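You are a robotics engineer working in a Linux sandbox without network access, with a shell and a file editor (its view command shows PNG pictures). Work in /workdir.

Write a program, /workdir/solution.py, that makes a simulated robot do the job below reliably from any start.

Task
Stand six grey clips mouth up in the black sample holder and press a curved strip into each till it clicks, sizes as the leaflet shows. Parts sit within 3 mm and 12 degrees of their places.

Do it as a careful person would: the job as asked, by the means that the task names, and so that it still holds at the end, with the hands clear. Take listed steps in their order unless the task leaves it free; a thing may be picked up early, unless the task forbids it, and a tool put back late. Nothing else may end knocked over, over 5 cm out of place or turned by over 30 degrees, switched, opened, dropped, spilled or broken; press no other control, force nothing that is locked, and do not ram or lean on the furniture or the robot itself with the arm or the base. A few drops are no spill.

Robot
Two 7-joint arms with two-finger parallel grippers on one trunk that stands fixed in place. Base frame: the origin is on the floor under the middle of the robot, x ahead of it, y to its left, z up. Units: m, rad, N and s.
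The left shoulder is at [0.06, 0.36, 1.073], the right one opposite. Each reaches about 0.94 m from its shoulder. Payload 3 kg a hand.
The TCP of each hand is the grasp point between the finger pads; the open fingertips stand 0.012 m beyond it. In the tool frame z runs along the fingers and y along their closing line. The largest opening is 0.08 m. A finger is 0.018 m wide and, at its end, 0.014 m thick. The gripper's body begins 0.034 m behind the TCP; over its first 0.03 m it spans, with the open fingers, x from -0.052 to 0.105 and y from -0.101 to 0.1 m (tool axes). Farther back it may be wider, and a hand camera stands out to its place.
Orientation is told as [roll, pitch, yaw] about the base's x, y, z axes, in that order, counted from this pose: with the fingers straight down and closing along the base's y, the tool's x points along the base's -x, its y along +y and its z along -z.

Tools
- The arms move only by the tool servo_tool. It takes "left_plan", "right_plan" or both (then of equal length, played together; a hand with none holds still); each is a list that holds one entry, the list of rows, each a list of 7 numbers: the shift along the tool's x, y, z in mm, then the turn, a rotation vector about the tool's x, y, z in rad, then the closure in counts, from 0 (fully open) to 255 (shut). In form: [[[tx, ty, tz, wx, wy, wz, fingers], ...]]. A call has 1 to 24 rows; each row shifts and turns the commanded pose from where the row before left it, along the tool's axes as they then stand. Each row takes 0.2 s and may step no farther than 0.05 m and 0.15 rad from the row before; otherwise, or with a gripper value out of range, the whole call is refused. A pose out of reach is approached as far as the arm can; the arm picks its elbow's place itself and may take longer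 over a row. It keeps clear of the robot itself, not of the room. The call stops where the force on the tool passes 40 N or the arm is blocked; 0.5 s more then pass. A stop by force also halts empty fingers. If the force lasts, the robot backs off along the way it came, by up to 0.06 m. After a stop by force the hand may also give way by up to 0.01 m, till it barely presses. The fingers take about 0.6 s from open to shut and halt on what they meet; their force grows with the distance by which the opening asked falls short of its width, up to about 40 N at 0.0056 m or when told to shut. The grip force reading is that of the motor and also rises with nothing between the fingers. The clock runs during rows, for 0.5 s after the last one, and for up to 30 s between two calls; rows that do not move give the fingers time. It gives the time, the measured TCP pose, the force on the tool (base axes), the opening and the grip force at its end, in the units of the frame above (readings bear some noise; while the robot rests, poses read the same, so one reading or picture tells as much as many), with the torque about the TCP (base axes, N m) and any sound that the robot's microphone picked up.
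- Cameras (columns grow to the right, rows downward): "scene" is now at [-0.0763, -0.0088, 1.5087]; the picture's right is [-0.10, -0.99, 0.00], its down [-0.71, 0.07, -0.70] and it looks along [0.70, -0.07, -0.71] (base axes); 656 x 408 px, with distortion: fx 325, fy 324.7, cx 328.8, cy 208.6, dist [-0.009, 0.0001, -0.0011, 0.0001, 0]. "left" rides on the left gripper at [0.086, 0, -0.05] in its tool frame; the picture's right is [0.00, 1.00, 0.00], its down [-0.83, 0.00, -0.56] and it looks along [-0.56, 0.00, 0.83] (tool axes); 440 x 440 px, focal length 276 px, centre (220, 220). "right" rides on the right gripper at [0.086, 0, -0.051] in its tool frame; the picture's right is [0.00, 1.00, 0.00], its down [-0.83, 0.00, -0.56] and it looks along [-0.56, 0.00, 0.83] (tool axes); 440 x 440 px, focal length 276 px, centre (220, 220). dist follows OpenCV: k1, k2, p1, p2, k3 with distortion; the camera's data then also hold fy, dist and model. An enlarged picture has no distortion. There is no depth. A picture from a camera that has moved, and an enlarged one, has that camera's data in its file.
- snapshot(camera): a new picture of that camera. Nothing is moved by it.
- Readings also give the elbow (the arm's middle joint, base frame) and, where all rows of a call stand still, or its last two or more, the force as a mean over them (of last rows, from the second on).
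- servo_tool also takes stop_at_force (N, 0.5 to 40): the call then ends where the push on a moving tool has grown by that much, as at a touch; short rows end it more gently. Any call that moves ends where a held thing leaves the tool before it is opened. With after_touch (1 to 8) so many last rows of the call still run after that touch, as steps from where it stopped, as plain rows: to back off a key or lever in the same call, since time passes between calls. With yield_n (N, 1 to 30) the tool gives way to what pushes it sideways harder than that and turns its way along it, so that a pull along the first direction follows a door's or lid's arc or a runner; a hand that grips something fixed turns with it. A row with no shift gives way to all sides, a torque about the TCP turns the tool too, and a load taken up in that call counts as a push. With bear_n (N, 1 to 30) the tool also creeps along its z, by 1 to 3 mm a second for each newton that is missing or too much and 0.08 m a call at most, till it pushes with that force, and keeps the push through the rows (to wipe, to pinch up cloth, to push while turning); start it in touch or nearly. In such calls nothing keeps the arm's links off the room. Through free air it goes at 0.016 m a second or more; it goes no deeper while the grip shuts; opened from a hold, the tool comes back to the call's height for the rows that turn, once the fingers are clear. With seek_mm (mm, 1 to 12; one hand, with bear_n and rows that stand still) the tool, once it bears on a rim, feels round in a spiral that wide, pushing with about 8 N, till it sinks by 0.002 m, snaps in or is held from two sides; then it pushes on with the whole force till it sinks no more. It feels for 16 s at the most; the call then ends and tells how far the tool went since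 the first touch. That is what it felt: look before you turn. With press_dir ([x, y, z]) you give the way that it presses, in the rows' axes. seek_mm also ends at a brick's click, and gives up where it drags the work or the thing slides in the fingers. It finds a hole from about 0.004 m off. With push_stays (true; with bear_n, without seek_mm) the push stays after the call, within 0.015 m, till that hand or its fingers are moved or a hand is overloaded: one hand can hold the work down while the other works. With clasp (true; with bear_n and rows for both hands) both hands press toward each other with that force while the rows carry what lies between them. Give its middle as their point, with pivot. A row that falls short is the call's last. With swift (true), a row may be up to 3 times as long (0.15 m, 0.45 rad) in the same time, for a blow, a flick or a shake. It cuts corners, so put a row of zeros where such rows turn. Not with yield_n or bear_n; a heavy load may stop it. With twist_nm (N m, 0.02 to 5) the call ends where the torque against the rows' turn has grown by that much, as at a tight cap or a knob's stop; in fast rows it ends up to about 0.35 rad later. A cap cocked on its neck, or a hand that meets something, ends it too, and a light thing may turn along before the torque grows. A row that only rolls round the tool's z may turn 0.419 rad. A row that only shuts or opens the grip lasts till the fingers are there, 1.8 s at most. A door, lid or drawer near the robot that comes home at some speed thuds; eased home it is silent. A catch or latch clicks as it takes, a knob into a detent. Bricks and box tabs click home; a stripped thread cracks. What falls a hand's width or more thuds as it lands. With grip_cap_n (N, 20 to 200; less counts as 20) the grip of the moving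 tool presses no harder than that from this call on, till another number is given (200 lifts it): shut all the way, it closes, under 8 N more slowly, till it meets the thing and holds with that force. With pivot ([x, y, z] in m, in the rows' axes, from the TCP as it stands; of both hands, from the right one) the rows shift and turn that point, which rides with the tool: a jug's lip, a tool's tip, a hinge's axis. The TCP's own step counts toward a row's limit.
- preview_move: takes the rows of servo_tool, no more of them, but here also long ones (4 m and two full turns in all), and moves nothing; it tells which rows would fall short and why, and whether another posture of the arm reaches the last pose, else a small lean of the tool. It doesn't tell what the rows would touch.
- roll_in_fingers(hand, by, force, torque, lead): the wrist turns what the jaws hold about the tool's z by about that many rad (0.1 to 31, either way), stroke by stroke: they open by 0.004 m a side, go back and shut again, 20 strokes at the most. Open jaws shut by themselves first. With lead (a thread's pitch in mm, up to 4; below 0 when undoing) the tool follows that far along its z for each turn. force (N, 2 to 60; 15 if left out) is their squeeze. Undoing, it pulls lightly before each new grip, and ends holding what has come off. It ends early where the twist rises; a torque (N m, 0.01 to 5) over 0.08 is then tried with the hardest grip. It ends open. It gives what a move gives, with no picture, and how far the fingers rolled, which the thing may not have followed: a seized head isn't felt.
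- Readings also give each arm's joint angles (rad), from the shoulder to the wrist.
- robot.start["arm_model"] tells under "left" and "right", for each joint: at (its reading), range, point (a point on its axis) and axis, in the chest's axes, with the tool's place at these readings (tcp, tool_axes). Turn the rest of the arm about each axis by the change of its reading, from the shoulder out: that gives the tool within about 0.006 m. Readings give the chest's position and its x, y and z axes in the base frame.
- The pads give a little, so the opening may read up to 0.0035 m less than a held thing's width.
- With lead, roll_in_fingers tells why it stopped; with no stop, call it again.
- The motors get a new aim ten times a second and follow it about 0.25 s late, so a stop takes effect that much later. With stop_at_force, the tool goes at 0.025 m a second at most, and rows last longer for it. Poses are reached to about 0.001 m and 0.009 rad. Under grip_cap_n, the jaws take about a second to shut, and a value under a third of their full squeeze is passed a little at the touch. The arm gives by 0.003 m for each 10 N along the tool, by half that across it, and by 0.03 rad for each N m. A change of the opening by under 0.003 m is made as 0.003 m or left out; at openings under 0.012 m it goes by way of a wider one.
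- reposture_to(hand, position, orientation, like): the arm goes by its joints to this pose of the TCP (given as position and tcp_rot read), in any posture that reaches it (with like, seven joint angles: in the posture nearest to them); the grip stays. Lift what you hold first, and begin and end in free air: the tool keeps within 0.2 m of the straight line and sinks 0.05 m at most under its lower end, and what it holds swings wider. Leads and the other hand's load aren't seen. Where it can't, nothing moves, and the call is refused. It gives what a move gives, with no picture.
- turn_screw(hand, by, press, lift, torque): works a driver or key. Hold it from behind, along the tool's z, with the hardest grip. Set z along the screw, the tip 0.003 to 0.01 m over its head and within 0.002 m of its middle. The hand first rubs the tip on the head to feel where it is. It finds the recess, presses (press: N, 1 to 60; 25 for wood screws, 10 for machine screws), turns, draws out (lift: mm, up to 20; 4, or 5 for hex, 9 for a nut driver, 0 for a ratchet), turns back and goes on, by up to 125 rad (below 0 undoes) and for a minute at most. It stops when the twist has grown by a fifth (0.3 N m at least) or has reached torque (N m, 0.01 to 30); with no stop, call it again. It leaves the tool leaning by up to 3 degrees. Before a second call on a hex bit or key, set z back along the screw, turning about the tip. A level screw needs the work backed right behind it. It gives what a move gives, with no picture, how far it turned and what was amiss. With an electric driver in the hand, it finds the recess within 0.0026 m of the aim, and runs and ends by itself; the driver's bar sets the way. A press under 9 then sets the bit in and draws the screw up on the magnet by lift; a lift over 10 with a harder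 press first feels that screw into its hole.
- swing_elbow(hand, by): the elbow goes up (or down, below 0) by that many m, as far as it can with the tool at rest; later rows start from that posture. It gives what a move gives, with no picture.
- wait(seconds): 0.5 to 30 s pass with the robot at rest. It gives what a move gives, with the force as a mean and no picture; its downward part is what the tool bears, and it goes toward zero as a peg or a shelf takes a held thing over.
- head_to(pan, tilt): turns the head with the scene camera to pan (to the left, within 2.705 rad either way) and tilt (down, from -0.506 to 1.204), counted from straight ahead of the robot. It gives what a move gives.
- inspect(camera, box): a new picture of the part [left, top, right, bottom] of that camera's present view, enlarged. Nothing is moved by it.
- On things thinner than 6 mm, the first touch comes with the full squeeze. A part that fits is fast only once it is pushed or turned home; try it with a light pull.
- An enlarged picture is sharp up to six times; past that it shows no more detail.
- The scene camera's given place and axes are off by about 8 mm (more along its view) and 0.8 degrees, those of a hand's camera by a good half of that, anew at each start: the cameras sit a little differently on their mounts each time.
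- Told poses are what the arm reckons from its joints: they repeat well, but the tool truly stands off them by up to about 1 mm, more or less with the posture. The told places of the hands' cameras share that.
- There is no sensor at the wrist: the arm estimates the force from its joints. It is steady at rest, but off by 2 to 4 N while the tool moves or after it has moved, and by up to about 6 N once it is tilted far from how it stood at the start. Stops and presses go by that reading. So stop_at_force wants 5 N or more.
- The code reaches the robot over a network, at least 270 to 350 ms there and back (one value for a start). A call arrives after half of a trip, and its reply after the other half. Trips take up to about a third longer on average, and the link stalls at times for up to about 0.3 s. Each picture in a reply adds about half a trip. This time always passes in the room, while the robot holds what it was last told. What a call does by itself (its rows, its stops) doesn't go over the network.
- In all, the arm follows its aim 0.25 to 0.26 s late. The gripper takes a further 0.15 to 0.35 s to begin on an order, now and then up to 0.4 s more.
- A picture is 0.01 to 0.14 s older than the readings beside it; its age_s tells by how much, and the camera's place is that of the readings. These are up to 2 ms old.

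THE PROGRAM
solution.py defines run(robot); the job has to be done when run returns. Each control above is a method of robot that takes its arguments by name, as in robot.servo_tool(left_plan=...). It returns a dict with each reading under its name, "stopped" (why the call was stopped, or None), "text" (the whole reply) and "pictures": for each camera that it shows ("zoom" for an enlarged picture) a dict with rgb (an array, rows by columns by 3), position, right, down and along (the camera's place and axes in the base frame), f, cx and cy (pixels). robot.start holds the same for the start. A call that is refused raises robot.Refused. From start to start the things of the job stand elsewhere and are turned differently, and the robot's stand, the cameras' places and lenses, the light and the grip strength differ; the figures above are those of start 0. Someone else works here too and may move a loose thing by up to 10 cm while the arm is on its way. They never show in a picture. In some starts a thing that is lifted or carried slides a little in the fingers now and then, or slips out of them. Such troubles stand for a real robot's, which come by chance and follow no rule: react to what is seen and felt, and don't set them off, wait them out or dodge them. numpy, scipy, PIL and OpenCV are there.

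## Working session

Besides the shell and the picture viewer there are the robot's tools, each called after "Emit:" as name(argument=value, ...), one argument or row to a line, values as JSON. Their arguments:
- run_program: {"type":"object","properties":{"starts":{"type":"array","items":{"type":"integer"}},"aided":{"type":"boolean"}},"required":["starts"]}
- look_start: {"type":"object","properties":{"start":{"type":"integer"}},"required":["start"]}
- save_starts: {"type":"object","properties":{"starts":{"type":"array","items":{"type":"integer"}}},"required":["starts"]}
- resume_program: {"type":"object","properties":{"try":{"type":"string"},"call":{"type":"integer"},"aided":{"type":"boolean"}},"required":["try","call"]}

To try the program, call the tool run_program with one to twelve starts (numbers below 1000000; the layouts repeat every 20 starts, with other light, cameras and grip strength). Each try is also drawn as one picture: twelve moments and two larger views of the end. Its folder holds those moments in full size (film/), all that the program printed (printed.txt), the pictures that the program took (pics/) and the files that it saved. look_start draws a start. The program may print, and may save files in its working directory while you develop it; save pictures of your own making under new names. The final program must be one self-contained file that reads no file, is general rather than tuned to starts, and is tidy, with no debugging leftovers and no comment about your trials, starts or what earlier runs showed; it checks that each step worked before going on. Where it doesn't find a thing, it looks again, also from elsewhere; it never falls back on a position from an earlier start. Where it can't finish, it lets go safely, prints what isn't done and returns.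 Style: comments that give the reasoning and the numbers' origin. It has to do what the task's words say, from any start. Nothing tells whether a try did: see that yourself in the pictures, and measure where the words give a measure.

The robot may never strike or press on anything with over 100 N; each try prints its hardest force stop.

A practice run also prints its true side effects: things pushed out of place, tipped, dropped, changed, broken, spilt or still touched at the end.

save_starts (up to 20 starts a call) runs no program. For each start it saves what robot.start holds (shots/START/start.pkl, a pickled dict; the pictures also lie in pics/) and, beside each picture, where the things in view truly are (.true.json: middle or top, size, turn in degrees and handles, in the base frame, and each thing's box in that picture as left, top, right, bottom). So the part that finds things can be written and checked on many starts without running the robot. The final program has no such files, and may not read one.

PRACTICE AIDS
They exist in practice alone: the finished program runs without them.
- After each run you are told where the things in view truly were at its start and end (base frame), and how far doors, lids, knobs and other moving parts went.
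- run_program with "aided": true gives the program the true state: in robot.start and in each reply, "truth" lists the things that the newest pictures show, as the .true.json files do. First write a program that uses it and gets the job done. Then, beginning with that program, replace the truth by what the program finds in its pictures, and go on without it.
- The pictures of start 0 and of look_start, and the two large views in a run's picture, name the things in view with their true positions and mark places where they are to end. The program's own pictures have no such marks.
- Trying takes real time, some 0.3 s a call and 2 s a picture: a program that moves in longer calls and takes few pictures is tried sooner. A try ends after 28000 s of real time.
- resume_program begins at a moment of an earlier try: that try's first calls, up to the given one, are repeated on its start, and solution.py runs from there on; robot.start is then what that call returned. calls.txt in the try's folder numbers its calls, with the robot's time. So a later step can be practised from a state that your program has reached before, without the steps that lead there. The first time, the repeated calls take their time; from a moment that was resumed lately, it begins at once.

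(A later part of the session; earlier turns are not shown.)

```bash
cd /workdir && cat src/c_vision.py
```

```text
# ---------------------------------------------------------------------------
# Pictures, and fitting shapes to their edges
# ---------------------------------------------------------------------------

GAMMA = 2.6  # undoing this tone curve puts a blurred edge's steepest point on the true edge

Match = collections.namedtuple('Match', 'evidence support shape frame')


class Picture:
    """A picture and its camera's frame. blockers is the solid that may stand in its view."""

    def __init__(self, shot, mount=np.zeros(6), blockers=NOTHING):
        axes = Rotation.from_matrix(np.column_stack([shot['right'], shot['down'], shot['along']]))
        self.told = pose(1000 * np.array(shot['position']), axes.as_matrix())
        self.frame = nudged(self.told, mount)
        self.focal, self.centre = shot['f'], np.array([shot['cx'], shot['cy']]) - 0.5
        self.rgb = np.asarray(shot['rgb'], np.float32)
        self.blockers, self.maps = blockers, {}

    @property
    def eye(self):
        return self.frame[:3, 3]

    def project(self, points, frame=None):
        local = apply(inverse(self.frame if frame is None else frame), points)
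        return self.centre + self.focal * local[..., :2] / np.maximum(local[..., 2:], 1.0)

    def rays(self, pixels):
        flat = (np.asarray(pixels, float) - self.centre) / self.focal
        return np.concatenate([flat, np.ones_like(flat[..., :1])], -1) @ self.frame[:3, :3].T

    def on_plane(self, pixels, height):
        """Where the pixels' rays meet the level plane at this height."""
        rays = self.rays(pixels)
        return self.eye + rays * (height - self.eye[2]) / rays[..., 2:]

    def contains(self, pixels, margin):
        return ((pixels >= margin) & (pixels < np.array(self.rgb.shape[1::-1]) - margin)).all(-1)

    def sample(self, pixels):
        pixels = pixels.astype(np.float32)
        return cv2.remap(self.rgb, pixels[..., 0], pixels[..., 1], cv2.INTER_CUBIC,
                         borderMode=cv2.BORDER_REPLICATE)

    def covered_by(self, solid):
        mask = np.zeros(self.rgb.shape[:2], np.uint8)
        for pixels in np.round(self.project(corners(solid))).astype(np.int32):
            cv2.fillConvexPoly(mask, cv2.convexHull(pixels), 1)
        return mask > 0

    def outline(self, shape, frame):
        """The shape's visible edge points (in its own frame), their pixels and the edges' normals there."""
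        points, tangents = shape.edges(apply(inverse(frame), self.eye))
        world = apply(frame, points)
        pixels = self.project(world)
        seen = self.contains(pixels, 4) & in_sight(world, self.eye, self.blockers)
        along = unit(self.project(apply(frame, points + 0.1 * tangents)) - pixels)
        return points[seen], pixels[seen], np.c_[-along[:, 1], along[:, 0]][seen]

    def find_edges(self, pixels, normals, reach):
        """The offset along each normal to the likeliest edge within reach, and its slope in grey levels a pixel."""
        if not len(pixels):
            return np.zeros(0), np.zeros(0)
        offsets = np.arange(-np.ceil(reach) - 2.5, np.ceil(reach) + 2.6, 0.5)
        line = pixels[:, None] + offsets[:, None] * normals[:, None]
        sideways = np.c_[-normals[:, 1], normals[:, 0]][:, None]
        profile = np.maximum(sum(self.sample(line + k * sideways) for k in (-1.5, -0.5, 0.5, 1.5)) / 4, 1)
        slope = np.linalg.norm(profile[:, 2:] - profile[:, :-2], axis=2) / np.sqrt(3)
        offsets, rows = offsets[1:-1], np.arange(len(pixels))[:, None]
        peak = (slope >= np.roll(slope, 1, 1)) & (slope >= np.roll(slope, -1, 1)) & (abs(offsets) <= reach)
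        merit = peak * np.sqrt(slope) * np.exp(-(offsets / reach) ** 2)
        best = np.clip(np.argmax(merit, 1), 3, len(offsets) - 4)[:, None]
        # The edge's exact place is the centroid of the slope's crest in linear light.
        light = (profile / 255) ** GAMMA
        crest = (light[:, 2:] - light[:, :-2])[rows, best + np.arange(-3, 4)]
        crest = (crest * crest[:, 3:4] / (light[rows, best + 1] + 0.01)).sum(2)
        crest = np.maximum(crest - 0.4 * crest.max(1, keepdims=True), 0) + 1e-12
        found = (crest * offsets[best + np.arange(-3, 4)]).sum(1) / crest.sum(1)
        return found, (slope * peak)[rows, best][:, 0]


def near_sight_line(solid, point, camera, radius):
    """Those boxes of the solid that can hide anything within radius of the point."""
    along = np.linspace(point, camera[:3, 3], 40)
    return solid[(abs(box_coordinates(along, grown(solid, radius + 5))) < 1).all(0).any(1)]


def blobs(mask):
    """The pixels (column, row) of each connected patch of the mask, largest first."""
    count, labels = cv2.connectedComponents(mask.astype(np.uint8))
    order = np.argsort(-np.bincount(labels.ravel(), minlength=count)[1:])[:40] + 1
    return [np.argwhere(labels == label)[:, ::-1] for label in order]


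def opened(mask, size):
    """The mask without what is thinner than size pixels."""
    disc = cv2.getStructuringElement(cv2.MORPH_ELLIPSE, (size, size))
    return cv2.morphologyEx(mask.astype(np.uint8), cv2.MORPH_OPEN, disc) > 0


def fit(shape, frame, pictures, spread, reaches=(6, 4, 2.5, 2), guess=None):
    """Move the shape from guess onto the pictures' edges, tied to frame by the spread (mm, degrees)."""
    change = np.zeros(6) if guess is None else difference(frame, guess)
    for reach in reaches:
        matches = []
        for picture in pictures:
            points, pixels, normals = picture.outline(shape, nudged(frame, change))
            offsets, slopes = picture.find_edges(pixels, normals, reach)
            good = slopes > 2.5  # above the grain
            matches.append((picture, points[good], (pixels + offsets[:, None] * normals)[good], normals[good]))
        if sum(len(match[1]) for match in matches) < 12:
            break

        def residuals(values):
            place = nudged(frame, values)
            return np.concatenate([((picture.project(apply(place, points)) - found) * normals).sum(1)
                                   for picture, points, found, normals in matches])

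        change = robust_solve(residuals, change, spread, 0.5, rounds=2)
    return nudged(frame, change)


def edge_hits(shape, frame, pictures):
    """For each of the shape's visible edge points, how surely (0 to 1) the pictures show it within a pixel."""
    hits = []
    for picture in pictures:
        _, pixels, normals = picture.outline(shape, frame)
        offsets, slopes = picture.find_edges(pixels, normals, 2)
        hits.append(np.clip(slopes / 3 - 0.5, 0, 1) * (abs(offsets) < 1))
    return np.concatenate(hits)


def support(hits):
    """The share of hits: about 0.85 on a true edge and 0.25 by chance."""
    return hits.sum() / max(len(hits), 20)


def evidence(hits):
    """Hits less misses, which ranks shapes that show more or fewer edges; 0.55 lies between truth and chance."""
    return (hits - 0.55).sum()


def edge_maps(picture, shrink):
    """Edge strength across each of eight directions, levelled so that faint edges count too."""
    if shrink not in picture.maps:
        small = cv2.GaussianBlur(cv2.resize(picture.rgb, None, fx=1 / shrink, fy=1 / shrink,
                                            interpolation=cv2.INTER_AREA), (0, 0), 0.6)
        dx, dy = (cv2.Sobel(small, -1, *order, scale=1 / 8) for order in ((1, 0), (0, 1)))
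        across = np.array([np.sqrt(((dx * np.cos(angle) + dy * np.sin(angle)) ** 2).mean(2))
                           for angle in np.arange(8) * np.pi / 8], np.float32)
        along = np.roll(across, 4, axis=0)
        picture.maps[shrink] = (across ** 2 - along ** 2) / (across ** 2 + along ** 2 + 3.0 ** 2)
    return picture.maps[shrink]


def search(shape, frames, pictures, radius, shrink=2):
    """Slide each frame's outline over the pictures by up to radius mm. Gives the moved frames, best first.

    A frame goes where the pictures' lines of sight meet. With one picture it keeps its height.
    """
    middles = np.array([apply(frame, shape.middle) for frame in frames])
    scores, pulls = np.zeros(len(frames)), np.zeros((len(frames), 3))
    stiffness = np.tile(0.01 * np.outer(UP, UP), (len(frames), 1, 1))
    for picture in pictures:
        span = int(radius * picture.focal / np.linalg.norm(middles[0] - picture.eye) / shrink) + 1
        maps = np.pad(edge_maps(picture, shrink), ((0, 0), (span, span + 1), (span, span + 1)))
        windows = np.lib.stride_tricks.sliding_window_view(maps, (2 * span + 1,) * 2, axis=(1, 2))
        for index, (frame, middle) in enumerate(zip(frames, middles)):
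            _, pixels, normals = picture.outline(shape, frame)
            column, row = np.round((pixels + 0.5) / shrink - 0.5).astype(int).T
            direction = np.round(np.arctan2(normals[:, 1], normals[:, 0]) * 8 / np.pi).astype(int) % 8
            matches = windows[direction, row, column].sum(0) / np.sqrt(max(len(pixels), 20))
            shift = (np.array(np.unravel_index(np.argmax(matches), matches.shape))[::-1] - span) * shrink
            ray = unit(picture.rays(picture.project(middle) + shift))
            across = np.eye(3) - np.outer(ray, ray)
            scores[index] += matches.max()
            stiffness[index] += across
            pulls[index] += across @ (picture.eye - middle)
    moves = np.linalg.solve(stiffness, pulls[..., None])[..., 0]
    return [pose(moves[index]) @ frames[index] for index in np.argsort(-scores)]


def locate(shape, frames, pictures, radius, spread, tries=1, shrink=2):
    """Search from these frames and fit the best few. Gives the best one's support and frame."""
    fits = [fit(shape, frame, pictures, spread) for frame in search(shape, frames, pictures, radius, shrink)[:tries]]
    return max(((support(edge_hits(shape, frame, pictures)), frame) for frame in fits), key=lambda found: found[0])


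def tied(picture, shape, frame, radius=3):
    """A copy of the picture, its camera shifted sideways so that it shows the shape at this frame."""
    seen = fit(shape, search(shape, [frame], [picture], radius)[0], [picture], [1, 1, 1, 0.01, 0.01, 0.01], (3, 2))
    sight = unit(apply(frame, shape.middle) - picture.eye)
    shift = (frame - seen)[:3, 3]
    view = copy.copy(picture)
    view.frame = pose(shift - sight * (shift @ sight)) @ picture.frame
    return view


def recognise(shape, frames, pictures, radius, slack, tries=1):
    """Like locate, for pictures from several stances, which the arm's error sets a mm or two apart.

    So each picture is tied to the shape, and only the turn (by about slack degrees) has to suit them all.
    Gives a Match for each try.
    """
    ways = unit(np.array([way for way in itertools.product((0, -1, 1), repeat=3) if np.count_nonzero(way) != 2]))
    matches = []
    for frame in search(shape, frames, pictures, radius, shrink=3)[:tries]:
        for step in (0.9, 0.6, 0.4):  # fitting only catches a turn of under 5 degrees, so climb there first
            nearby = [turned(frame, shape.middle, step * slack * way) for way in ways]
            frame = search(shape, nearby, pictures, 3, shrink=3)[0]
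        for reaches in ((8, 6, 4), (4, 2.5, 2)):
            views = [tied(picture, shape, frame) for picture in pictures]
            frame = fit(shape, frame, views, [1, 1, 1, slack, slack, slack], reaches)
        hits = edge_hits(shape, frame, views)
        matches.append(Match(evidence(hits), support(hits), shape, frame))
    return matches
```

```bash
cd /workdir && cat src/d_arm.py src/e_bench.py
```

```text
# ---------------------------------------------------------------------------
# The arm
# ---------------------------------------------------------------------------

FINGERS_DOWN = np.diag([-1.0, 1.0, -1.0])
FULL_OPENING = 80.0
MIDDLE_YAW = 60.0  # the wrist turns about half a turn to either side of this

# The hand in tool axes, from the robot's data and from side views; 1.5 mm more covers its tilt error.
HAND_BODY = grown(np.vstack([
    boxes((-22, 22, -102, 102, -50, -34), (-32, 32, -104, 104, -110, -50),  # gripper
          (-54, -22, -18, 18, -85, -45), (22, 100, -15, 15, -100, -65),     # connector and camera stalk
          (-55, 55, -55, 55, -135, -110), (-90, 90, -90, 90, -300, -135)),  # wrist
    placed(pose([93, 0, -60.5], turn(y=-34)), boxes((-13, 13, -21, 21, -13, 13)))]), 1.5)


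def finger_solid(opening):
    """Each finger as its chamfered tip, its pad and the two steps of its shank."""
    pieces = [(6, 0, 14.5, 9, 12), (9, 0, 14.5, -5, 9), (10, 8, 20.5, -12, -5), (11, 8, 26, -34, -12)]
    return boxes(*[(-half, half, side * (opening / 2 + inner), side * (opening / 2 + outer), top, bottom)
                   for half, inner, outer, top, bottom in pieces for side in (-1, 1)])


def hand_solid(opening):
    return np.vstack([finger_solid(opening), HAND_BODY])


def pad_shape(opening):
    """The lines where the black pads meet the white fingers, and the fingertips' outline."""
    lines = np.array([((9, 9.55, -4), (9, 9.55, 9)), ((-7, 8.35, -5), (7, 8.35, -5)), ((9, 14.4, 0), (9, 14.4, 9)),
                      ((9, 1.5, 10.3), (9, 13, 10.3)), ((-8.3, 1, -5), (-8.3, 7.5, -5))]) + [0, opening / 2, 0]
    return Shape(*along_lines([*lines, *lines * [1, -1, 1]], 0.5))


def tool_frame(stance):
    """The tool at a stance (x, y, z, yaw, pitch, roll). At yaw 0 its camera is nearest the robot; pitch lifts it."""
    yaw, pitch, roll = stance[3:]
    return pose(stance[:3], turn(z=yaw) @ turn(x=roll, y=pitch) @ FINGERS_DOWN)


def stance_of(frame, near_yaw=MIDDLE_YAW):
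    rotation = frame[:3, :3] @ FINGERS_DOWN
    yaw = heading([rotation[0, 0] + rotation[1, 1], rotation[1, 0] - rotation[0, 1]])
    roll, pitch, _ = Rotation.from_matrix(turn(z=-yaw) @ rotation).as_rotvec(degrees=True)
    return np.r_[frame[:3, 3], near_yaw + wrapped(yaw - near_yaw), pitch, roll]


def subdivided(stances, step, swing):
    """The way through these stances in steps of at most step mm and swing degrees."""
    way = [stances[0]]
    for start, end in itertools.pairwise(stances):
        count = max(np.linalg.norm((end - start)[:3]) / step, np.linalg.norm((end - start)[3:]) / swing, 1)
        way.extend(np.linspace(start, end, int(np.ceil(count)) + 1)[1:])
    return way


class Arm:
    """Moves one hand in base coordinates and takes its camera's pictures."""

    def __init__(self, robot, side):
        self.robot, self.side = robot, side
        self._read(robot.start)
        self.aim = stance_of(self.tool)  # rows add to the commanded pose, so it is kept beside the measured one
        self.closure = 0.0
        picture = Picture(robot.start['pictures'][side])
        self.camera, self.focal = inverse(self.tool) @ picture.told, picture.focal
        self.mount = np.zeros(6)  # how the camera truly sits, from its told place

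    def _read(self, reply):
        self.reply = reply
        self.tool = pose(1000 * np.array(reply[self.side + '_position']),
                         Rotation.from_euler('xyz', reply[self.side + '_tcp_rot']).as_matrix() @ FINGERS_DOWN)
        self.opening = 1000 * reply[self.side + '_width']
        self.force = np.array(reply[self.side + '_ft_force'])

    def _plan(self, way):
        steps = [difference(*pair) for pair in itertools.pairwise(map(tool_frame, way))]
        return {self.side + '_plan': [[[*step[:3].tolist(), *np.radians(step[3:]).tolist(), self.closure]
                                       for step in steps]]}

    @property
    def stance(self):
        return stance_of(self.tool, self.aim[3])

    def reaches(self, stances):
        way = subdivided([self.aim, *stances], 1000, 120)
        return 'every row is in reach' in self.robot.preview_move(**self._plan(way))['text']

    def follow(self, stances, step=35.0, **options):
        """Go straight through the stances. Gives the reason if the arm was stopped."""
        way = subdivided([self.aim, *stances], step, 7.5)
        for first in range(0, len(way) - 1, 24):
            leg = way[first:first + 25]
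            self._read(self.robot.servo_tool(**self._plan(leg), **options))
            self.aim = leg[-1]
            if self.reply['stopped']:
                self.aim = stance_of(self.tool, leg[len(leg) // 2][3])
                if "on the row's line" in self.reply['stopped']:
                    line = unit(leg[-1][:3] - leg[0][:3])
                    self.aim = np.r_[leg[0][:3] + line * (line @ (self.aim - leg[0])[:3]), leg[-1][3:]]
                return self.reply['stopped']
        return None

    def go(self, *stances, step=35.0):
        """Go through free air and check the arrival. A pose that falls short resets the commanded one."""
        for way in (stances, stances[-1:]):
            if stopped := self.follow(way, step):
                raise Setback(f'the {self.side} arm was stopped: {stopped}')
            if abs(self.stance - self.aim).max() < 2.5:
                return
            self.aim = self.stance
        raise Setback(f'the {self.side} arm does not get to its place')

    def shift(self, offset, step=35.0, **options):
        return self.follow([self.aim + np.r_[offset, 0, 0, 0]], step, **options)

    def set_opening(self, opening):
        self.closure = float(255 * (1 - opening / FULL_OPENING))
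        self.follow([self.aim], grip_cap_n=40)

    def enlarge(self, box, blockers=NOTHING):
        shot = self.robot.inspect(camera=self.side, box=[int(side) for side in box])['pictures']['zoom']
        return Picture(shot, self.mount, np.vstack([placed(self.tool, finger_solid(self.opening)), blockers]))

    def close_up(self, point, radius, blockers=NOTHING):
        """An enlarged picture of what lies within radius of the point; 74 pixels is the sharp limit of six times."""
        camera = nudged(self.tool @ self.camera, self.mount)
        local = apply(inverse(camera), point)
        half = np.clip(round(self.focal * radius / local[2]), 37, 220)
        middle = np.clip(np.round(220 + self.focal * local[:2] / local[2]), half, 440 - half)
        return self.enlarge([*(middle - half), *(middle + half)], near_sight_line(blockers, point, camera, radius))

    def aimed_at(self, point, distance, yaw, pitch):
        """The stance that has the point in the middle of the picture."""
        camera = tool_frame([0, 0, 0, yaw, pitch, 0]) @ self.camera
        return np.r_[point - apply(camera, [0, 0, distance]), yaw, pitch, 0]

    def calibrate_camera(self):
        """The told camera place is millimetres off. The hand's own fingertips show where it truly sits."""
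        for opening in (50, 36, 64):
            self.set_opening(opening)
            picture = self.close_up(apply(self.tool, [0, 0, 3]), opening / 2 + 34)
            picture.blockers = NOTHING
            guesses = [raised(self.tool, height) for height in np.arange(-18, 19, 1.5)]
            quality, seen = locate(pad_shape(self.opening), guesses, [picture], 18, [3, 3, 3, 0.3, 0.01, 0.3], 4)
            if quality > 0.75:
                self.mount = difference(picture.told, self.tool @ inverse(seen) @ picture.frame)
                return
        raise Setback('the hand camera does not see the fingertips')


# ---------------------------------------------------------------------------
# The bench: where the mat, the holder and the racks are
# ---------------------------------------------------------------------------

USUAL_TABLE_HEIGHT = 750.0  # only to aim the first look; the holder's size then gives the true height
MAT_BORDER = 45.0           # from the blue mat to the table's edge
STRIP_SEAT, MOUTH = 1.0, 13.2  # heights in a clip: of a strip's end after the click, and of the slot's lips
LEVEL = [3, 3, 3, 0.02, 0.02, 2]


class Part:
    """A clip or a strip and where it is."""

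    def __init__(self, shape, frame):
        self.shape, self.frame = shape, frame
        self.socket = None  # where it has been fitted

    @property
    def middle(self):
        return apply(self.frame, self.shape.middle)

    @property
    def solid(self):
        return placed(self.frame, self.shape.hull)

    @property
    def rest(self):
        """The nearest of its shape's rests."""
        return max(self.shape.rests, key=lambda rest: self.frame[2, :3] @ rest[1])


class Bench:
    """The fixed things, and the loose parts that are known. limits are the table's corners in the holder's frame."""

    def __init__(self, holder, clip_rack, strip_rack, limits):
        self.holder, self.strip_rack, self.limits = holder, strip_rack, limits
        self.parts = []
        self.height, self.yaw = holder[2, 3] - HOLDER_HEIGHT, heading(holder[:3, 0])
        self.fixtures = np.vstack([placed(holder, HOLDER.hull), placed(clip_rack, CLIP_RACK.hull),
                                   placed(strip_rack, STRIP_RACK.hull)])
        (front, right), (back, left), top = *limits, -HOLDER_HEIGHT
        # The leaflet leans back by 30 degrees. The table on the left bears flat things; the one on the right
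        # is higher and crowded, so it counts as a wall. The top lies 1 mm low to let the pads work close to it.
        leaflet = placed(pose([back - 3, 0, top], turn(y=30)), boxes((0, 100, -900, 900, 0, 400)))
        self.room = placed(holder, np.vstack([leaflet, boxes(
            (front, back + 300, right, left, top - 60, top - 1),
            (front - 250, back, left, left + 600, top - 60, top + 12),
            (front - 250, back, right - 300, right - 35, top - 60, top + 300))]))

    def things(self, without=()):
        return np.vstack([self.fixtures, *[part.solid for part in self.parts if part not in without]])

    def obstacles(self, without=()):
        return np.vstack([self.room, self.things(without)])

    def spot(self, x, y):
        """The point on the table at these coordinates of the holder."""
        return apply(self.holder, [x, y, -HOLDER_HEIGHT])

    def covers(self, points, margin):
        local = apply(inverse(self.holder), points)[..., :2]
        return ((local > self.limits[0] + margin) & (local < self.limits[1] - margin)).all(-1)

    def socket(self, index):
        return self.holder @ pose([0, ROW[index], 0])

    def goal(self, shape, index):
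        """Where the leaflet wants a part: the clip's slots face the labels and the strip bends away from them."""
        return self.socket(index) @ (pose(rotation=turn(z=-90)) if shape is CLIP else pose(STRIP_SEAT * UP))

    def fitted(self, index, clip):
        """The clip, or else the strip, that has been fitted at this socket."""
        return next((part for part in self.parts if part.socket == index and (part.shape is CLIP) == clip), None)

    def loose(self, shape):
        return [part for part in self.parts if part.shape is shape and part.socket is None]


def blue(picture):
    hsv = cv2.cvtColor(picture.rgb.astype(np.uint8), cv2.COLOR_RGB2HSV)
    return opened(cv2.inRange(hsv, (85, 70, 50), (110, 255, 255)), 3)


def mat_pixels(picture):
    return next(iter(blobs(blue(picture))), np.zeros((0, 2), int))


def mat_middle(picture):
    """The middle of the blue mat (470 by 275 mm, perhaps half hidden), or None."""
    points = picture.on_plane(mat_pixels(picture), USUAL_TABLE_HEIGHT)
    if len(points) > 300:
        low, high = np.percentile(points, (1, 99), axis=0)
        if 200 < np.linalg.norm(high - low) < 700:
            return (low + high) / 2
    return None


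def bars(picture, mask, height):
    """Frames on the mask's patches that are as long and narrow as the holder, x pointing away from the robot."""
    for pixels in blobs(mask)[:6]:
        points = picture.on_plane(pixels, height)
        _, axes = np.linalg.eigh(np.cov(points[:, :2].T) if len(points) > 200 else np.eye(2))
        low, high = np.percentile(points[:, :2] @ axes, (1, 99), axis=0)
        if 170 < (high - low)[1] < 280 and (high - low)[0] < 75:
            away = axes[:, 0] * np.sign(axes[0, 0])
            yield pose([*axes @ (low + high) / 2, height], turn(z=heading(away)))


def locate_bar(shape, frame, picture, rises=(0,)):
    """Fit the holder or a rack, moving it along the line of sight to try other heights."""
    sight = (frame[:3, 3] - picture.eye) / (frame[2, 3] - picture.eye[2])
    guesses = [pose(sight * rise) @ frame @ pose(rotation=turn(z=yaw)) for rise in rises for yaw in range(-3, 4)]
    spread = [3, 3, 3 if len(rises) > 1 else 0.01, *LEVEL[3:]]
    return locate(shape, guesses, [picture], 15, spread, tries=3, shrink=1)


def refine_holder(arm, overview, holder):
    """Fit the holder from close by, and tilt the camera about the fingertips till the far view agrees."""
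    far_tool, pictures = arm.tool, []
    for y, yaw in ((65, 0), (-65, 30)):
        point = apply(holder, [0, y, 0])
        arm.go(arm.aimed_at(point, 190, heading(holder[:3, 0]) + yaw, 15))
        pictures.append(arm.close_up(point, 75))
    close = holder
    for _ in range(3):
        quality, close = locate(HOLDER, [close], pictures, 12, LEVEL)
        holder = fit(HOLDER, holder, [overview], LEVEL)
        axis = np.cross(*[unit(frame[:3, 3] - far_tool[:3, 3]) for frame in (holder, close)])
        tilt = far_tool @ pose(rotation=turn(*np.degrees(axis) @ far_tool[:3, :3])) @ inverse(far_tool)
        arm.mount, holder = difference(overview.told, tilt @ overview.frame), tilt @ holder
        for picture in (overview, *pictures):
            picture.frame = nudged(picture.told, arm.mount)
    if quality < 0.55:
        raise Setback('the holder is not recognised from close by')
    return pose(close[:3, 3], turn(z=heading(close[:3, 0])))


def read_bench(arm):
    """Make out the bench from a hand that looks down on the whole mat."""
    picture = arm.enlarge((0, 0, 440, 440))
    mat = mat_pixels(picture)
    if len(mat) < 5000:
        raise Setback('the mat is not in view')
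    on_mat = cv2.fillConvexPoly(np.zeros(picture.rgb.shape[:2], np.uint8), cv2.convexHull(mat), 1) > 0
    # Against the mat, the holder's green reads 0.3 and the racks' red reads 2.
    relative = picture.rgb / np.median(picture.rgb[mat[:, 1], mat[:, 0]], axis=0)
    found = [locate_bar(HOLDER, frame, picture, range(-48, 49, 8))
             for frame in bars(picture, on_mat & (relative[..., 1] < 0.5), USUAL_TABLE_HEIGHT)]
    if not found:
        raise Setback('the black holder is not found')
    holder = refine_holder(arm, picture, max(found, key=lambda result: result[0])[1])
    table = holder[2, 3] - HOLDER_HEIGHT
    racks = sorted(bars(picture, on_mat & (relative[..., 0] > 1.45), table + RACK_HEIGHT),
                   key=lambda frame: (inverse(holder) @ frame)[0, 3])
    if len(racks) != 2:
        raise Setback('the two racks are not found')
    racks = [locate_bar(shape, frame, picture)[1] for shape, frame in zip((CLIP_RACK, STRIP_RACK), racks)]
    local = apply(inverse(holder), picture.on_plane(np.argwhere(on_mat & blue(picture))[:, ::-1], table))[:, :2]
    limits = np.percentile(local, (0.3, 99.7), axis=0) + [[-MAT_BORDER], [MAT_BORDER]]
    limits[1, 0] = np.percentile(local[abs(local[:, 1]) < 100, 0], 99.7)  # the leaflet stands on the mat
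    return Bench(holder, *racks, limits)


def find_bench(robot, arm):
    """Find the mat with the head, then the rest with the hand; look from elsewhere if that fails."""
    trouble = 'the blue mat is not found'
    for attempt, pan in enumerate((None, 0.0, -0.6, 0.6, -0.3)):
        if pan is not None:
            robot.head_to(pan=pan, tilt=0.8)
        middle = mat_middle(Picture(robot.snapshot(camera='scene')['pictures']['scene']))
        if middle is None:
            continue
        try:
            # From 430 mm the whole mat is in view; aiming 40 mm behind its middle keeps the fingers out of it.
            arm.go(arm.aimed_at(middle + [40, 0, 0], 430 + 15 * attempt, 0, 10 + 3 * attempt))
            arm.calibrate_camera()
            return read_bench(arm)
        except Setback as setback:
            trouble = str(setback)
            arm.go(np.r_[arm.aim[:2], max(arm.aim[2], middle[2] + 280), 0, 0, 0])
    raise Setback(trouble)
```

```bash
cd /workdir && cat src/f_worker.py src/g_survey.py
```

```text
# ---------------------------------------------------------------------------
# Moving about the bench, picking and placing
# ---------------------------------------------------------------------------

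PLAY = 8.0        # how much wider than a part the fingers open
HOVER = 35.0      # height over a grip from which the part is looked at once more
TRAVEL_GAP = 8.0  # room kept on long moves
TOUCH = 6.0       # N; the force estimate wanders by up to 4 N

# How the hand holds a part: the pinch, and the tool's frame in the part's frame.
Grip = collections.namedtuple('Grip', 'pinch tool')


def at_height(stance, height):
    return np.r_[stance[:2], height, stance[3:]]


def gripping_solid(pinch):
    return np.vstack([finger_solid(pinch.width), hand_solid(pinch.width + PLAY)])


class Worker:
    """The working arm, with what it holds and the bench that it must keep clear of."""

    def __init__(self, arm, bench):
        self.arm, self.bench = arm, bench
        self.part = self.grip = None

    @property
    def held_frame(self):
        return self.arm.tool @ inverse(self.grip.tool)

    def gap(self, stances):
        """The least room along a way, for the hand and its load."""
        load = placed(inverse(self.grip.tool), self.part.shape.hull) if self.part else NOTHING
        solid, obstacles = np.vstack([hand_solid(self.arm.opening), load]), self.bench.obstacles([self.part])
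        return min(clearance(placed(tool_frame(stance), solid), obstacles) for stance in subdivided(stances, 12, 5))

    def route(self, goal):
        """Straight if that is free; else up, across and down, if need be turning amid the bench."""
        start = self.arm.aim
        if self.gap([start, goal]) >= TRAVEL_GAP:
            return [goal]
        hub = self.bench.spot(*self.bench.limits.mean(0) - [50, 0])[:2]
        for rise, detour in sorted(itertools.product(range(0, 220, 15), (0, 60)), key=sum):
            ends = [at_height(stance, max(start[2], goal[2]) + rise) for stance in (start, goal)]
            across = [ends[0], *[np.r_[hub, end[2:]] for end in ends if detour], ends[1]]
            if self.gap(across) >= TRAVEL_GAP and self.gap([ends[1], goal]) > 0.5:
                return [ends[0], *across, ends[1], goal]  # repeated stances are pauses that keep the corners sharp
        return None

    def get_to(self, goal):
        """Go to the goal if there is a way. Tells whether there is."""
        way = self.route(goal)
        if way is None or not self.arm.reaches(way):
            return False
        self.arm.go(*way)
        self.check_load()
        return True

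    def travel(self, goal):
        if not self.get_to(goal):
            raise Setback('there is no free way for the hand')

    def view(self, point, yaw):
        """Go where the hand camera sees the point from this side. Tells whether there is such a place."""
        stances = [self.arm.aimed_at(point, distance, self.bench.yaw + yaw, pitch)
                   for distance, pitch in ((160, -8), (190, 0), (230, 12))]
        return any(self.gap([stance]) >= TRAVEL_GAP and self.get_to(stance) for stance in stances)

    def holds(self, pinch):
        """The pads give, so a grip reads about 0.8 mm under the part's width."""
        return -2.2 < self.arm.opening - pinch.width < 0.8

    def check_load(self):
        if self.part and not self.holds(self.grip.pinch):
            raise Setback(f'the {self.part.shape.name} has slipped')

    def lower(self, depth, step=2.0):
        """Go down till something is touched. Gives how far the hand went."""
        start = self.arm.tool[2, 3]
        self.arm.shift(-depth * UP, step, stop_at_force=TOUCH)
        return start - self.arm.tool[2, 3]

    def align(self, tool, point, tolerance):
        """Bring a point (in tool axes) to where it lies at this tool frame.

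        The arm lands on a grid of about 1 mm, a quarter mm short on the side that it came from. So small errors
        are mended by coming back from the other side, and larger ones by whole steps.
        """
        for attempt in range(7):
            error = apply(tool, point) - apply(self.arm.tool, point)
            way = np.sign(error) * (abs(error) > tolerance)
            if not way.any():
                return
            small = (abs(error) < 0.75) & (attempt % 2 == 0)
            goal = self.arm.aim + np.r_[way * np.maximum(np.round(abs(error)), 1) * ~small, 0, 0, 0]
            overshoot = [goal + np.r_[2 * way * small, 0, 0, 0]] if (way * small).any() else []
            self.arm.follow([*overshoot, goal], step=1.5)

    def pick(self, part, grip):
        """Look at the part once more from just above it, grip it and lift it."""
        arm, others = self.arm, self.bench.obstacles([part])
        self.travel(stance_of(raised(part.frame @ grip.tool, HOVER)))
        arm.set_opening(grip.pinch.width + PLAY)
        picture = arm.close_up(part.middle, part.shape.radius + 6, self.bench.things([part]))
        spread = np.r_[np.full(3, 2.0), 0.1 + 3 * abs(part.frame[2, :3])]  # it may have slid or turned, not tilted
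        quality, frame = locate(part.shape, [part.frame], [picture], 5, spread)
        frame = raised(frame, part.middle[2] - apply(frame, part.shape.middle)[2])
        tool = frame @ grip.tool
        if quality < 0.55 or clearance(placed(tool, gripping_solid(grip.pinch)), others) < 0:
            raise Setback(f'the {part.shape.name} is no longer where it was')
        part.frame, stance = frame, stance_of(tool, arm.aim[3])
        above = max(corners(part.solid)[..., 2].max() - stance[2], 0) + 16
        arm.go(at_height(stance, stance[2] + above), step=12)
        self.align(raised(tool, above), np.zeros(3), 0.7)
        if self.lower(depth := arm.tool[2, 3] - stance[2], step=4) < depth - 2:
            raise Setback(f'the fingers have met something beside the {part.shape.name}')
        arm.set_opening(0)
        # Closing centres and squares the part; the hand's other errors stay in the grip.
        self.part = part
        self.grip = Grip(grip.pinch, nudged(grip.tool, difference(tool, arm.tool) * [1, 0, 1, 0, 1, 0]))
        if arm.shift(12 * UP, step=4, stop_at_force=15):
            raise Setback(f'the {part.shape.name} does not come up')
        self.check_load()

    def release(self, lift=30.0):
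        """Take the load off the hand, open it and lift it."""
        self.arm.follow([at_height(self.arm.aim, self.arm.tool[2, 3])])
        self.arm.set_opening(self.grip.pinch.width + PLAY)
        self.part = self.grip = None
        self.arm.shift(lift * UP, step=10)

    def put(self, place):
        """Set the held part down by touch."""
        part, tool = self.part, place @ self.grip.tool
        self.travel(stance_of(raised(tool, 12)))
        self.lower(20)
        self.check_load()
        part.frame = place
        self.release()


# ---------------------------------------------------------------------------
# Finding the parts
# ---------------------------------------------------------------------------

RACK_LEAN = 3.0  # degrees that a strip leans in its slot, the way it bends


def grey_patches(bench, pictures):
    """Points where the pictures show the parts' bluish grey, the largest patches first.

    In log(green / red) the parts lie about 0.05 above the holder and racks, the mat 0.45 above, its border
    0.45 below. Thin seams between those colours are too narrow to count. The holder's flanks mirror the mat
    in the parts' tint, but are darker than its top.
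    """
    holder, top = placed(bench.holder, HOLDER.solid), placed(bench.holder, boxes((-23, 17, -114, 114, -0.1, 0)))
    logs = [np.log(cv2.GaussianBlur(picture.rgb, (0, 0), 1.5) + 4) for picture in pictures]
    colours = [np.dstack([log[..., 0], log[..., 1] - log[..., 0]]) for log in logs]
    black = np.median(np.vstack([colour[picture.covered_by(top)] for colour, picture in zip(colours, pictures)]), 0)
    patches = []
    for picture, colour in zip(pictures, colours):
        light, tint = (colour - black).transpose(2, 0, 1)
        points = picture.on_plane(np.indices(tint.shape)[::-1].transpose(1, 2, 0), bench.height + 5)
        pixel_size = np.linalg.norm(points[len(points) // 2, -1] - points[len(points) // 2, 0]) / tint.shape[1]
        least = np.where(picture.covered_by(grown(bench.fixtures, 1.5)), 0.022, -0.2)
        flank = picture.covered_by(grown(holder, 1.5)) & ~picture.covered_by(top) & (light < 0.1)
        known = np.vstack([grown(part.solid, 2.5) for part in bench.parts] + [grown(picture.blockers, 2)])
        mask = (tint > least) & (tint < 0.3) & bench.covers(points, 8) & ~flank & ~picture.covered_by(known)
        for blob in blobs(opened(mask, 2 * int(1.3 / pixel_size) + 1)):
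            if (area := len(blob) * pixel_size ** 2) > 14:
                patches.append((area, points[blob[:, 1], blob[:, 0]].mean(0)))
    return [point for _, point in sorted(patches, key=lambda patch: -patch[0])]


def settled(bench, part):
    """Take the fit's noise out of a part's tilt and height: it rests on the table or on the holder."""
    up = part.frame[:3, :3] @ part.rest[1]
    if up[2] > np.cos(np.radians(4)):
        part.frame = turned(part.frame, part.shape.middle, np.degrees(np.cross(up, UP)) @ part.frame[:3, :3])
    lowest = corners(part.solid)[..., 2].min()
    for height in (bench.height, bench.height + HOLDER_HEIGHT):
        if abs(lowest - height) < 2:
            part.frame = raised(part.frame, height - lowest)
    return part


def match_parts(shapes, pictures, spot, leaning):
    """Try the shapes at the spot in steps of 15 degrees: on their rests, or leaning in any way. Best first."""
    heights, angles = np.linspace(-1, 1, 180), np.arange(180) * np.pi * (3 - np.sqrt(5))  # an even net on a ball
    net = np.c_[np.sqrt(1 - heights ** 2)[:, None] * np.c_[np.cos(angles), np.sin(angles)], heights]
    matches = []
    for shape in shapes:
        poses = [resting(shape, up, np.zeros(3)) for up in (net if leaning else [up for _, up in shape.rests])]
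        guesses = [pose(spot, turn(z=yaw)) @ each for yaw in range(0, 360, 15) for each in poses]
        matches += recognise(shape, guesses, pictures, 7 + 0.4 * shape.radius, slack=8, tries=16 if leaning else 8)
    return sorted(matches, key=lambda match: -match.evidence)


def examine(worker, point, shapes):
    """Look at a point from more and more sides till one part in one pose clearly fits best. Gives it, or None."""
    bench, pictures, best = worker.bench, [], None
    on_fixture = inside(point[None], grown(bench.fixtures, 6))[0]
    spot = np.r_[point[:2], bench.height + HOLDER_HEIGHT * on_fixture]
    reach = max(shape.radius for shape in shapes)
    for yaw in (0, 70, -50, 130, 35):
        if not worker.view(spot + 5 * UP, yaw):
            continue
        pictures.append(worker.arm.close_up(spot + 5 * UP, 1.3 * reach + 9, bench.things()))
        if len(pictures) < 2:
            continue
        for leaning in (False, True):
            best, *others = match_parts(shapes, pictures, spot, leaning)
            if best.support > 0.7:
                break
        rivals = [match.evidence for match in others
                  if match.shape is not best.shape or angle_between(match.frame, best.frame) > 30]
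        if best.support < 0.55 or best.support > 0.7 and best.evidence > max([20, *rivals]) + 25:
            break
    if best and best.support > 0.65 and best.evidence > 45:
        return settled(bench, Part(best.shape, best.frame))
    return None


def read_rack(worker):
    """Tell the size of the strip in each slot of the rack, from the front and from half left."""
    bench = worker.bench
    slots = [bench.strip_rack @ pose([0, y, 0], turn(y=RACK_LEAN)) for y in ROW]
    slots = [slot for slot in slots if all(np.linalg.norm((part.frame - slot)[:3, 3]) > 8 for part in bench.parts)]
    views = []
    for yaw in (0, -35):
        worker.travel(worker.arm.aimed_at(apply(bench.strip_rack, [15, 0, 25]), 260, bench.yaw + yaw, 0))
        views.append([worker.arm.close_up(apply(slot, [14, 0, 24]), 38, bench.fixtures) for slot in slots])
    for slot, pictures in zip(slots, zip(*views)):
        best = max((match for shape in STRIPS for match in recognise(shape, [slot], pictures, 5, slack=2)),
                   key=lambda match: match.evidence)
        if best.support > 0.7:
            bench.parts.append(Part(best.shape, raised(best.frame, slot[2, 3] - best.frame[2, 3])))


def missing(bench, shapes):
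    """Those of the shapes of which not all parts are known."""
    counts = collections.Counter(part.shape for part in bench.parts)
    return [shape for shape in shapes if counts[shape] < (6 if shape is CLIP else 2)]


def survey(worker):
    """Find the parts that are not yet known, looking from up to three places."""
    bench, arm = worker.bench, worker.arm
    (front, right), (back, left) = bench.limits
    if missing(bench, STRIPS):
        read_rack(worker)
    for side, yaw in ((0, 0), (50, -25), (-50, 25)):
        if not missing(bench, SHAPES):
            return
        middle = bench.spot((front + back) / 2 + 40, (left + right) / 2 + side)
        if not worker.get_to(arm.aimed_at(middle, 410, bench.yaw + yaw, 15)):
            continue
        tiles = [arm.close_up(bench.spot(x, y), 95)
                 for x in (front + 70, back - 70) for y in np.linspace(right + 75, left - 75, 4)]
        points = grey_patches(bench, tiles)
        for kind in ([CLIP], STRIPS):
            duds = []
            for point in points:
                known = np.vstack([NOTHING, *[part.solid for part in bench.parts]])
                if not missing(bench, kind) or len(duds) == 3:
                    break
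                if inside(point[None], grown(known, 9))[0] or any(np.linalg.norm(point - dud) < 9 for dud in duds):
                    continue
                part = examine(worker, point, missing(bench, kind))
                if part and all(np.linalg.norm(part.middle - other.middle) > 4 for other in bench.parts):
                    bench.parts.append(part)
                else:
                    duds.append(point)
```

```bash
cd /workdir && cat src/h_plan.py src/i_job.py
```

```text
# ---------------------------------------------------------------------------
# Choosing grips and places
# ---------------------------------------------------------------------------

# A part is tipped by a quarter turn about the closing line: gripped with the camera 44 degrees up, it is
# set down with the camera 46 degrees down. The camera then hangs below the fingertips, beyond the table's edge.
TIPPING_PITCH = -46
MOST_LEAN = 48  # degrees from the vertical at which the hand's connector meets the table
PAD_CORNERS = np.array([(-9, 0, 9), (-6, 0, 12), (6, 0, 12), (9, 0, 9)])
PAD_SHIFTS = np.array([(x, 0, z) for x in np.arange(-12, 12.1, 1.0) for z in np.arange(-12, 12.1, 0.75)])


def grips_for(part, up, pinch, side, pitch, anchor=None, free_foot=0.8):
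    """(cost, grip) for the pads' possible places on the part, if the tool is to have this pitch once up points up."""
    across = side * pinch.line
    rotation = np.column_stack([np.cross(across, up), across, up]) @ turn(y=pitch) @ FINGERS_DOWN
    rises = part.frame[2, :3] @ rotation
    if abs(across @ up) > 0.1 or abs(rises[1]) > 0.4 or -rises[2] < np.cos(np.radians(MOST_LEAN)):
        return []
    origins = (pinch.touch.mean(0) if anchor is None else anchor) + (PAD_SHIFTS - [0, 0, 6]) @ rotation.T
    x, _, z = ((pinch.touch - origins[:, None]) @ rotation).transpose(2, 0, 1)
    contact = ((abs(x) < 9) & (z > -5) & (z < 12) & (abs(x) + z < 18)).sum(1)
    pads, body = origins[:, None] + PAD_CORNERS @ rotation.T, corners(part.shape.hull)
    bare_now, bare_then = ((pads @ way).min(1) - (body @ way).min() for way in (part.frame[2, :3], up))
    costs = 0.3 * np.linalg.norm(PAD_SHIFTS, axis=1) + 200 / np.maximum(contact, 1) + 0.08 * abs(pitch)
    return [(costs[index], Grip(pinch, pose(origins[index], rotation)))
            for index in np.nonzero((contact >= 12) & (bare_now >= 1) & (bare_then >= free_foot))[0]]


def fitting_grips(part):
    """Grips with which the part can go straight to its goal, the camera facing it as the leaflet does."""
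    shape = part.shape
    return [option for pitch in (0, -8, 8, -16, 16, -24, 24)
            for option in grips_for(part, UP, shape.pinches[0], 1, pitch, shape.grip_point, shape.free_foot)]


def tipping_grips(part):
    """(side up, grips) for each rest that is one tip nearer to the goal."""
    return [(up, [option for pinch in part.shape.pinches for side in (1, -1)
                  for option in grips_for(part, up, pinch, side, TIPPING_PITCH)])
            for tips, up in part.shape.rests if tips == part.rest[0] - 1]


def carrying_grips(part):
    return [option for pinch in part.shape.pinches for side in (1, -1) for pitch in (0, -15, 15, 30)
            for option in grips_for(part, part.rest[1], pinch, side, pitch)]


class Planner:
    """Finds the next move of a part: to its goal, onto another side, or to where there is room for either."""

    def __init__(self, arm, bench):
        self.arm, self.bench = arm, bench

    def reaches(self, *tools):
        stances = [stance_of(tool) for tool in tools]
        over = self.bench.height + 130
        return self.arm.reaches([waypoint for stance in stances
                                 for waypoint in (at_height(stance, over), stance, at_height(stance, over))])

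    def free_grips(self, part, options, goal=None):
        """The grips that have room at the part and at its goal and that the arm reaches, cheapest first."""
        obstacles, unreachable = self.bench.obstacles([part]), []
        queue = [(cost, index, False) for index, (cost, _) in enumerate(options)]
        heapq.heapify(queue)
        while queue:
            cost, index, judged = heapq.heappop(queue)
            grip = options[index][1]
            tools = [frame @ grip.tool for frame in (part.frame, goal) if frame is not None]
            if not judged:
                gap = min(clearance(placed(tool, gripping_solid(grip.pinch)), obstacles, 2.5) for tool in tools)
                if gap > 0.8:
                    heapq.heappush(queue, (cost + 3 * (2.5 - gap), index, True))
            elif not any(np.allclose(grip.tool[:3, :3], rotation) for rotation in unreachable):
                unreachable.append(grip.tool[:3, :3])  # one grip of each direction is enough
                if self.reaches(*tools):
                    yield grip

    def place_for(self, part, grip, up):
        """A free place to rest the part with this side up, from which its next move has room too."""
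        bench, shape = self.bench, part.shape
        obstacles, things = bench.obstacles([part]), bench.things([part])
        model = Part(shape, resting(shape, up, np.zeros(3)))
        onward = fitting_grips(model) or [option for _, options in tipping_grips(model) for option in options]
        if not onward:
            return None
        onward = min(onward, key=lambda option: option[0])[1]
        yaws = [stance_of(model.frame @ each.tool)[3] for each in (grip, onward)]
        low, high = bench.limits + [[40], [-40]]
        options = []
        for x, y, yaw in itertools.product(*map(np.arange, low, high, (25, 25)), range(-90, 181, 30)):
            spot, angle = bench.spot(x, y), bench.yaw + yaw - yaws[0]
            swing = abs(yaw) + abs(wrapped(yaws[1] + angle))
            options.append((np.linalg.norm(spot - part.middle) + 1.5 * swing, x, y, angle))
        refusals = []
        for _, x, y, angle in sorted(options):
            place = pose(bench.spot(x, y), turn(z=angle)) @ model.frame
            if (clearance(placed(place, shape.hull), things, 13) < 12
                    or any(clearance(placed(place @ each.tool, gripping_solid(each.pinch)), obstacles, 2) < 1.5
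                           for each in (grip, onward))
                    or any(old == angle and np.hypot(x - old_x, y - old_y) < 70 for old_x, old_y, old in refusals)):
                continue
            if self.reaches(place @ grip.tool, place @ onward.tool):
                return place
            refusals.append((x, y, angle))
        return None

    def next_move(self, part, goal):
        """(grip, place), where the place may be the goal; or None."""
        for grip in self.free_grips(part, fitting_grips(part), goal):
            return grip, goal
        for up, options in [*tipping_grips(part), (part.rest[1], carrying_grips(part))]:
            for grip in itertools.islice(self.free_grips(part, options), 4):
                if (place := self.place_for(part, grip, up)) is not None:
                    return grip, place
        return None


# ---------------------------------------------------------------------------
# The job
# ---------------------------------------------------------------------------

# The leaflet's order: all clips from left to right, then two short, two medium and two long strips.
STEPS = [(CLIP, index) for index in range(6)] + [(STRIPS[index // 2], index) for index in range(6)]
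MOST_PUSH = 36.0  # N; the arm stops itself at 40


class Job:
    def __init__(self, robot):
        self.robot = robot
        self.arm, self.watcher = Arm(robot, 'right'), Arm(robot, 'left')
        self.bench = self.worker = self.planner = None
        self.unsure = True  # whether there may be parts that are not known

    def prepare(self):
        self.watcher.go(np.array([400, 420, max(self.watcher.aim[2], 1050), 0, 0, 0]))  # out of the way
        self.bench = find_bench(self.robot, self.arm)
        self.worker, self.planner = Worker(self.arm, self.bench), Planner(self.arm, self.bench)
        self.post_watcher()

    def post_watcher(self):
        """Let the left hand's camera look along the row, so that two views tell how a part sits in the fingers."""
        bench, watcher = self.bench, self.watcher
        for yaw, pitch in ((-70, -32), (-60, -28), (-50, -22)):
            stance = watcher.aimed_at(apply(bench.holder, 15 * UP), 500, bench.yaw + yaw, pitch)
            way = [at_height(stance, watcher.aim[2]), stance]
            if not watcher.reaches(way):
                continue
            watcher.go(*way)
            for radius in (120, 75):
                picture = watcher.close_up(bench.holder[:3, 3], radius)
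                quality, seen = locate(HOLDER, [bench.holder], [picture], 20, [3, 3, 3, 0.7, 0.7, 0.7], shrink=1)
                watcher.mount = difference(picture.told, bench.holder @ inverse(seen) @ picture.frame)
            if quality > 0.5:
                bench.room = np.vstack([bench.room, placed(watcher.tool, grown(hand_solid(FULL_OPENING), 15))])
                return
        raise Setback('the left camera gets no view of the holder')

    def pictures_of(self, index, point, radius, subjects):
        """Both cameras' pictures over a socket. The right one is tied to the socket to take out the arm's error."""
        socket, hand = self.bench.socket(index), placed(self.arm.tool, hand_solid(self.arm.opening))
        others = self.bench.things(subjects)
        near = self.arm.close_up(point, radius, others)
        side = self.watcher.close_up(point, radius, np.vstack([others, hand]))
        blockers = near.blockers
        near.blockers = np.vstack([blockers, *[part.solid for part in subjects]])
        quality, seen = locate(SOCKET, [socket], [near], 3, [2, 2, 0.01, 0.01, 0.01, 0.01])
        if quality < 0.6:
            raise Setback('the socket is not to be seen')
        near.frame, near.blockers = socket @ inverse(seen) @ near.frame, blockers
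        return near, side

    def measure_grip(self, index, subjects):
        """See how the held part truly sits, as it may have slid or turned between the pads."""
        worker, part = self.worker, self.worker.part
        part.frame = worker.held_frame
        point = (part.frame[:3, 3] + self.bench.socket(index)[:3, 3]) / 2 + 3 * UP
        pictures = self.pictures_of(index, point, 15 if part.shape is CLIP else 21, subjects)
        line, middle = worker.grip.pinch.line, worker.grip.tool[:3, 3]
        guesses = [turned(part.frame, middle, angle * line) for angle in range(-20, 21, 5)]
        spread = np.r_[np.full(3, 2.0), 0.4 + 4 * abs(line)]
        quality, part.frame = locate(part.shape, guesses, pictures, 6, spread, tries=3)
        if quality < 0.45:
            raise Setback(f'the {part.shape.name} is not seen in the fingers')
        worker.grip = Grip(worker.grip.pinch, inverse(part.frame) @ self.arm.tool)
        return pictures

    def hover(self, index, target, subjects):
        """Bring the held part to the target by sight. Gives the last pictures."""
        worker = self.worker
        for _ in range(3):
            worker.travel(stance_of(target @ worker.grip.tool))
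            pictures = self.measure_grip(index, subjects)
            if abs(difference(target, worker.part.frame)).max() < 4:
                break
        return pictures

    def seen_fitted(self, part, index):
        """Look whether the part stands at its goal, and note where exactly."""
        goal = self.bench.goal(part.shape, index)
        part.frame = goal
        pictures = self.pictures_of(index, (part.middle + goal[:3, 3]) / 2, part.shape.radius + 10, [part])
        quality, frame = locate(part.shape, [goal], pictures, 3, [1, 1, 1, 3, 3, 3])
        error = abs(difference(goal, frame))
        if quality < 0.5 or error[:3].max() > 1.5 or error[3:].max() > 8:
            raise Setback(f'the {part.shape.name} does not stand as it should')
        part.frame, part.socket = frame, index

    def stand_clip(self, index):
        worker, clip, goal = self.worker, self.worker.part, self.bench.goal(CLIP, index)
        for _ in range(4):
            self.hover(index, raised(goal, SOCKET_HEIGHT + 4), [clip])
            tool = raised(goal, SOCKET_HEIGHT + 2) @ worker.grip.tool
            self.arm.go(stance_of(tool))
            worker.align(tool, inverse(worker.grip.tool)[:3, 3], np.array([0.35, 0.35, 1.0]))
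            worker.lower(SOCKET_HEIGHT + 8)
            worker.check_load()
            if worker.held_frame[2, 3] - goal[2, 3] < 2:
                worker.release(20)
                return self.seen_fitted(clip, index)
        raise Setback('the clip does not go into its socket')

    def enter_clip(self, index, clip, sidestep):
        """Thread the held strip into the clip. Tells whether it got down to the catch.

        The slotted face is 3.4 mm taller than the band behind it. So the strip enters a little behind the
        slot, where there is room, and is then laid against that face, which guides it past the band.
        """
        worker, strip = self.worker, self.worker.part
        upright = self.bench.socket(index)[:3, :3]
        near, _ = self.hover(index, pose(apply(clip.frame, (MOUTH + 8) * UP), upright), [strip, clip])
        near.blockers = np.vstack([near.blockers, strip.solid])
        quality, frame = locate(CLIP, [clip.frame], [near], 3, [1, 0.3, 0.05, 3, 2, 3])
        if quality < 0.5:
            raise Setback('the clip is no longer in its socket')
        clip.frame = frame
        mouth = pose(apply(frame, MOUTH * UP), upright)
        tool = mouth @ pose([0.7, sidestep, 2]) @ worker.grip.tool
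        self.arm.go(stance_of(tool))
        worker.align(tool, inverse(worker.grip.tool)[:3, 3], np.array([0.45, 0.22, 1.0]))

        def depth():
            return mouth[2, 3] - worker.held_frame[2, 3]

        worker.lower(2.2 - depth(), step=1.5)
        self.arm.shift(upright @ [-1, 0, 0])
        worker.lower(15)
        worker.check_load()
        return depth() > 8

    def press_home(self):
        """Push harder step by step till the click is heard."""
        idle = self.arm.force[2] - TOUCH
        for _ in range(16):
            if 'snap' in str(self.arm.reply.get('heard')):
                return True
            if self.arm.force[2] - idle > MOST_PUSH or self.arm.shift(-2 * UP, step=1):
                break
        return 'snap' in str(self.arm.reply.get('heard'))

    def press_strip(self, index):
        worker, strip, clip = self.worker, self.worker.part, self.bench.fitted(index, clip=True)
        for sidestep in (0, 0, 0.3, -0.3, 0):
            if self.enter_clip(index, clip, sidestep) and self.press_home():
                worker.release(30)
                return self.seen_fitted(strip, index)
            self.arm.follow([at_height(self.arm.aim, self.arm.tool[2, 3] + 12)], step=3)
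        raise Setback('the strip does not click into its clip')

    def advance(self, shape, index):
        """Move one part a step towards this socket. Parts in the way of the row go first, lying ones last."""
        bench, worker, goal = self.bench, self.worker, self.bench.goal(shape, index)
        if self.unsure or not bench.loose(shape):
            survey(worker)
            self.unsure = False
        row = placed(bench.holder, boxes((-16, 16, -120, 120, 4, 40)))
        for part in sorted(bench.loose(shape), key=lambda part: (
                clearance(part.solid, row) > 0, part.rest[0], np.linalg.norm(part.middle - goal[:3, 3]))):
            if move := self.planner.next_move(part, goal):
                break
        else:
            raise Setback(f'no {shape.name} is found that the hand can take')
        grip, place = move
        try:
            worker.pick(part, grip)
            if place is not goal:
                worker.put(place)
            elif shape is CLIP:
                self.stand_clip(index)
            else:
                self.press_strip(index)
        except Setback:
            self.let_go()
            bench.parts.remove(part)
            raise

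    def let_go(self):
        """Free the hand: lay down what it still holds, and lift it."""
        worker, arm = self.worker, self.arm
        arm.follow([at_height(arm.aim, arm.tool[2, 3] + 15)], step=5)
        if worker.part and arm.opening > 0.5:
            worker.part.frame = worker.held_frame
            place = self.planner.place_for(worker.part, worker.grip, worker.part.rest[1])
            if place is not None:
                worker.put(place)
        worker.part = worker.grip = None
        arm.set_opening(30)

    def undone(self):
        return [(shape, index) for shape, index in STEPS
                if self.bench is None or not self.bench.fitted(index, shape is CLIP)]

    def work(self):
        setbacks = 0
        for _ in range(60):
            if not self.undone():
                return
            try:
                self.advance(*self.undone()[0])
            except Setback:
                setbacks, self.unsure = setbacks + 1, True
                if setbacks > 8:
                    raise

    def withdraw(self):
        if self.bench:
            self.arm.follow([at_height(self.arm.aim, max(self.arm.aim[2], self.bench.height + 220))])


def run(robot):
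    job = Job(robot)
    try:
        job.prepare()
        job.work()
    except (Setback, robot.Refused) as trouble:
        print('Stopped:', trouble)
    job.withdraw()
    for shape, index in job.undone():
        print(f'Not done: the {shape.name} at place {index + 1} from the left.')
```

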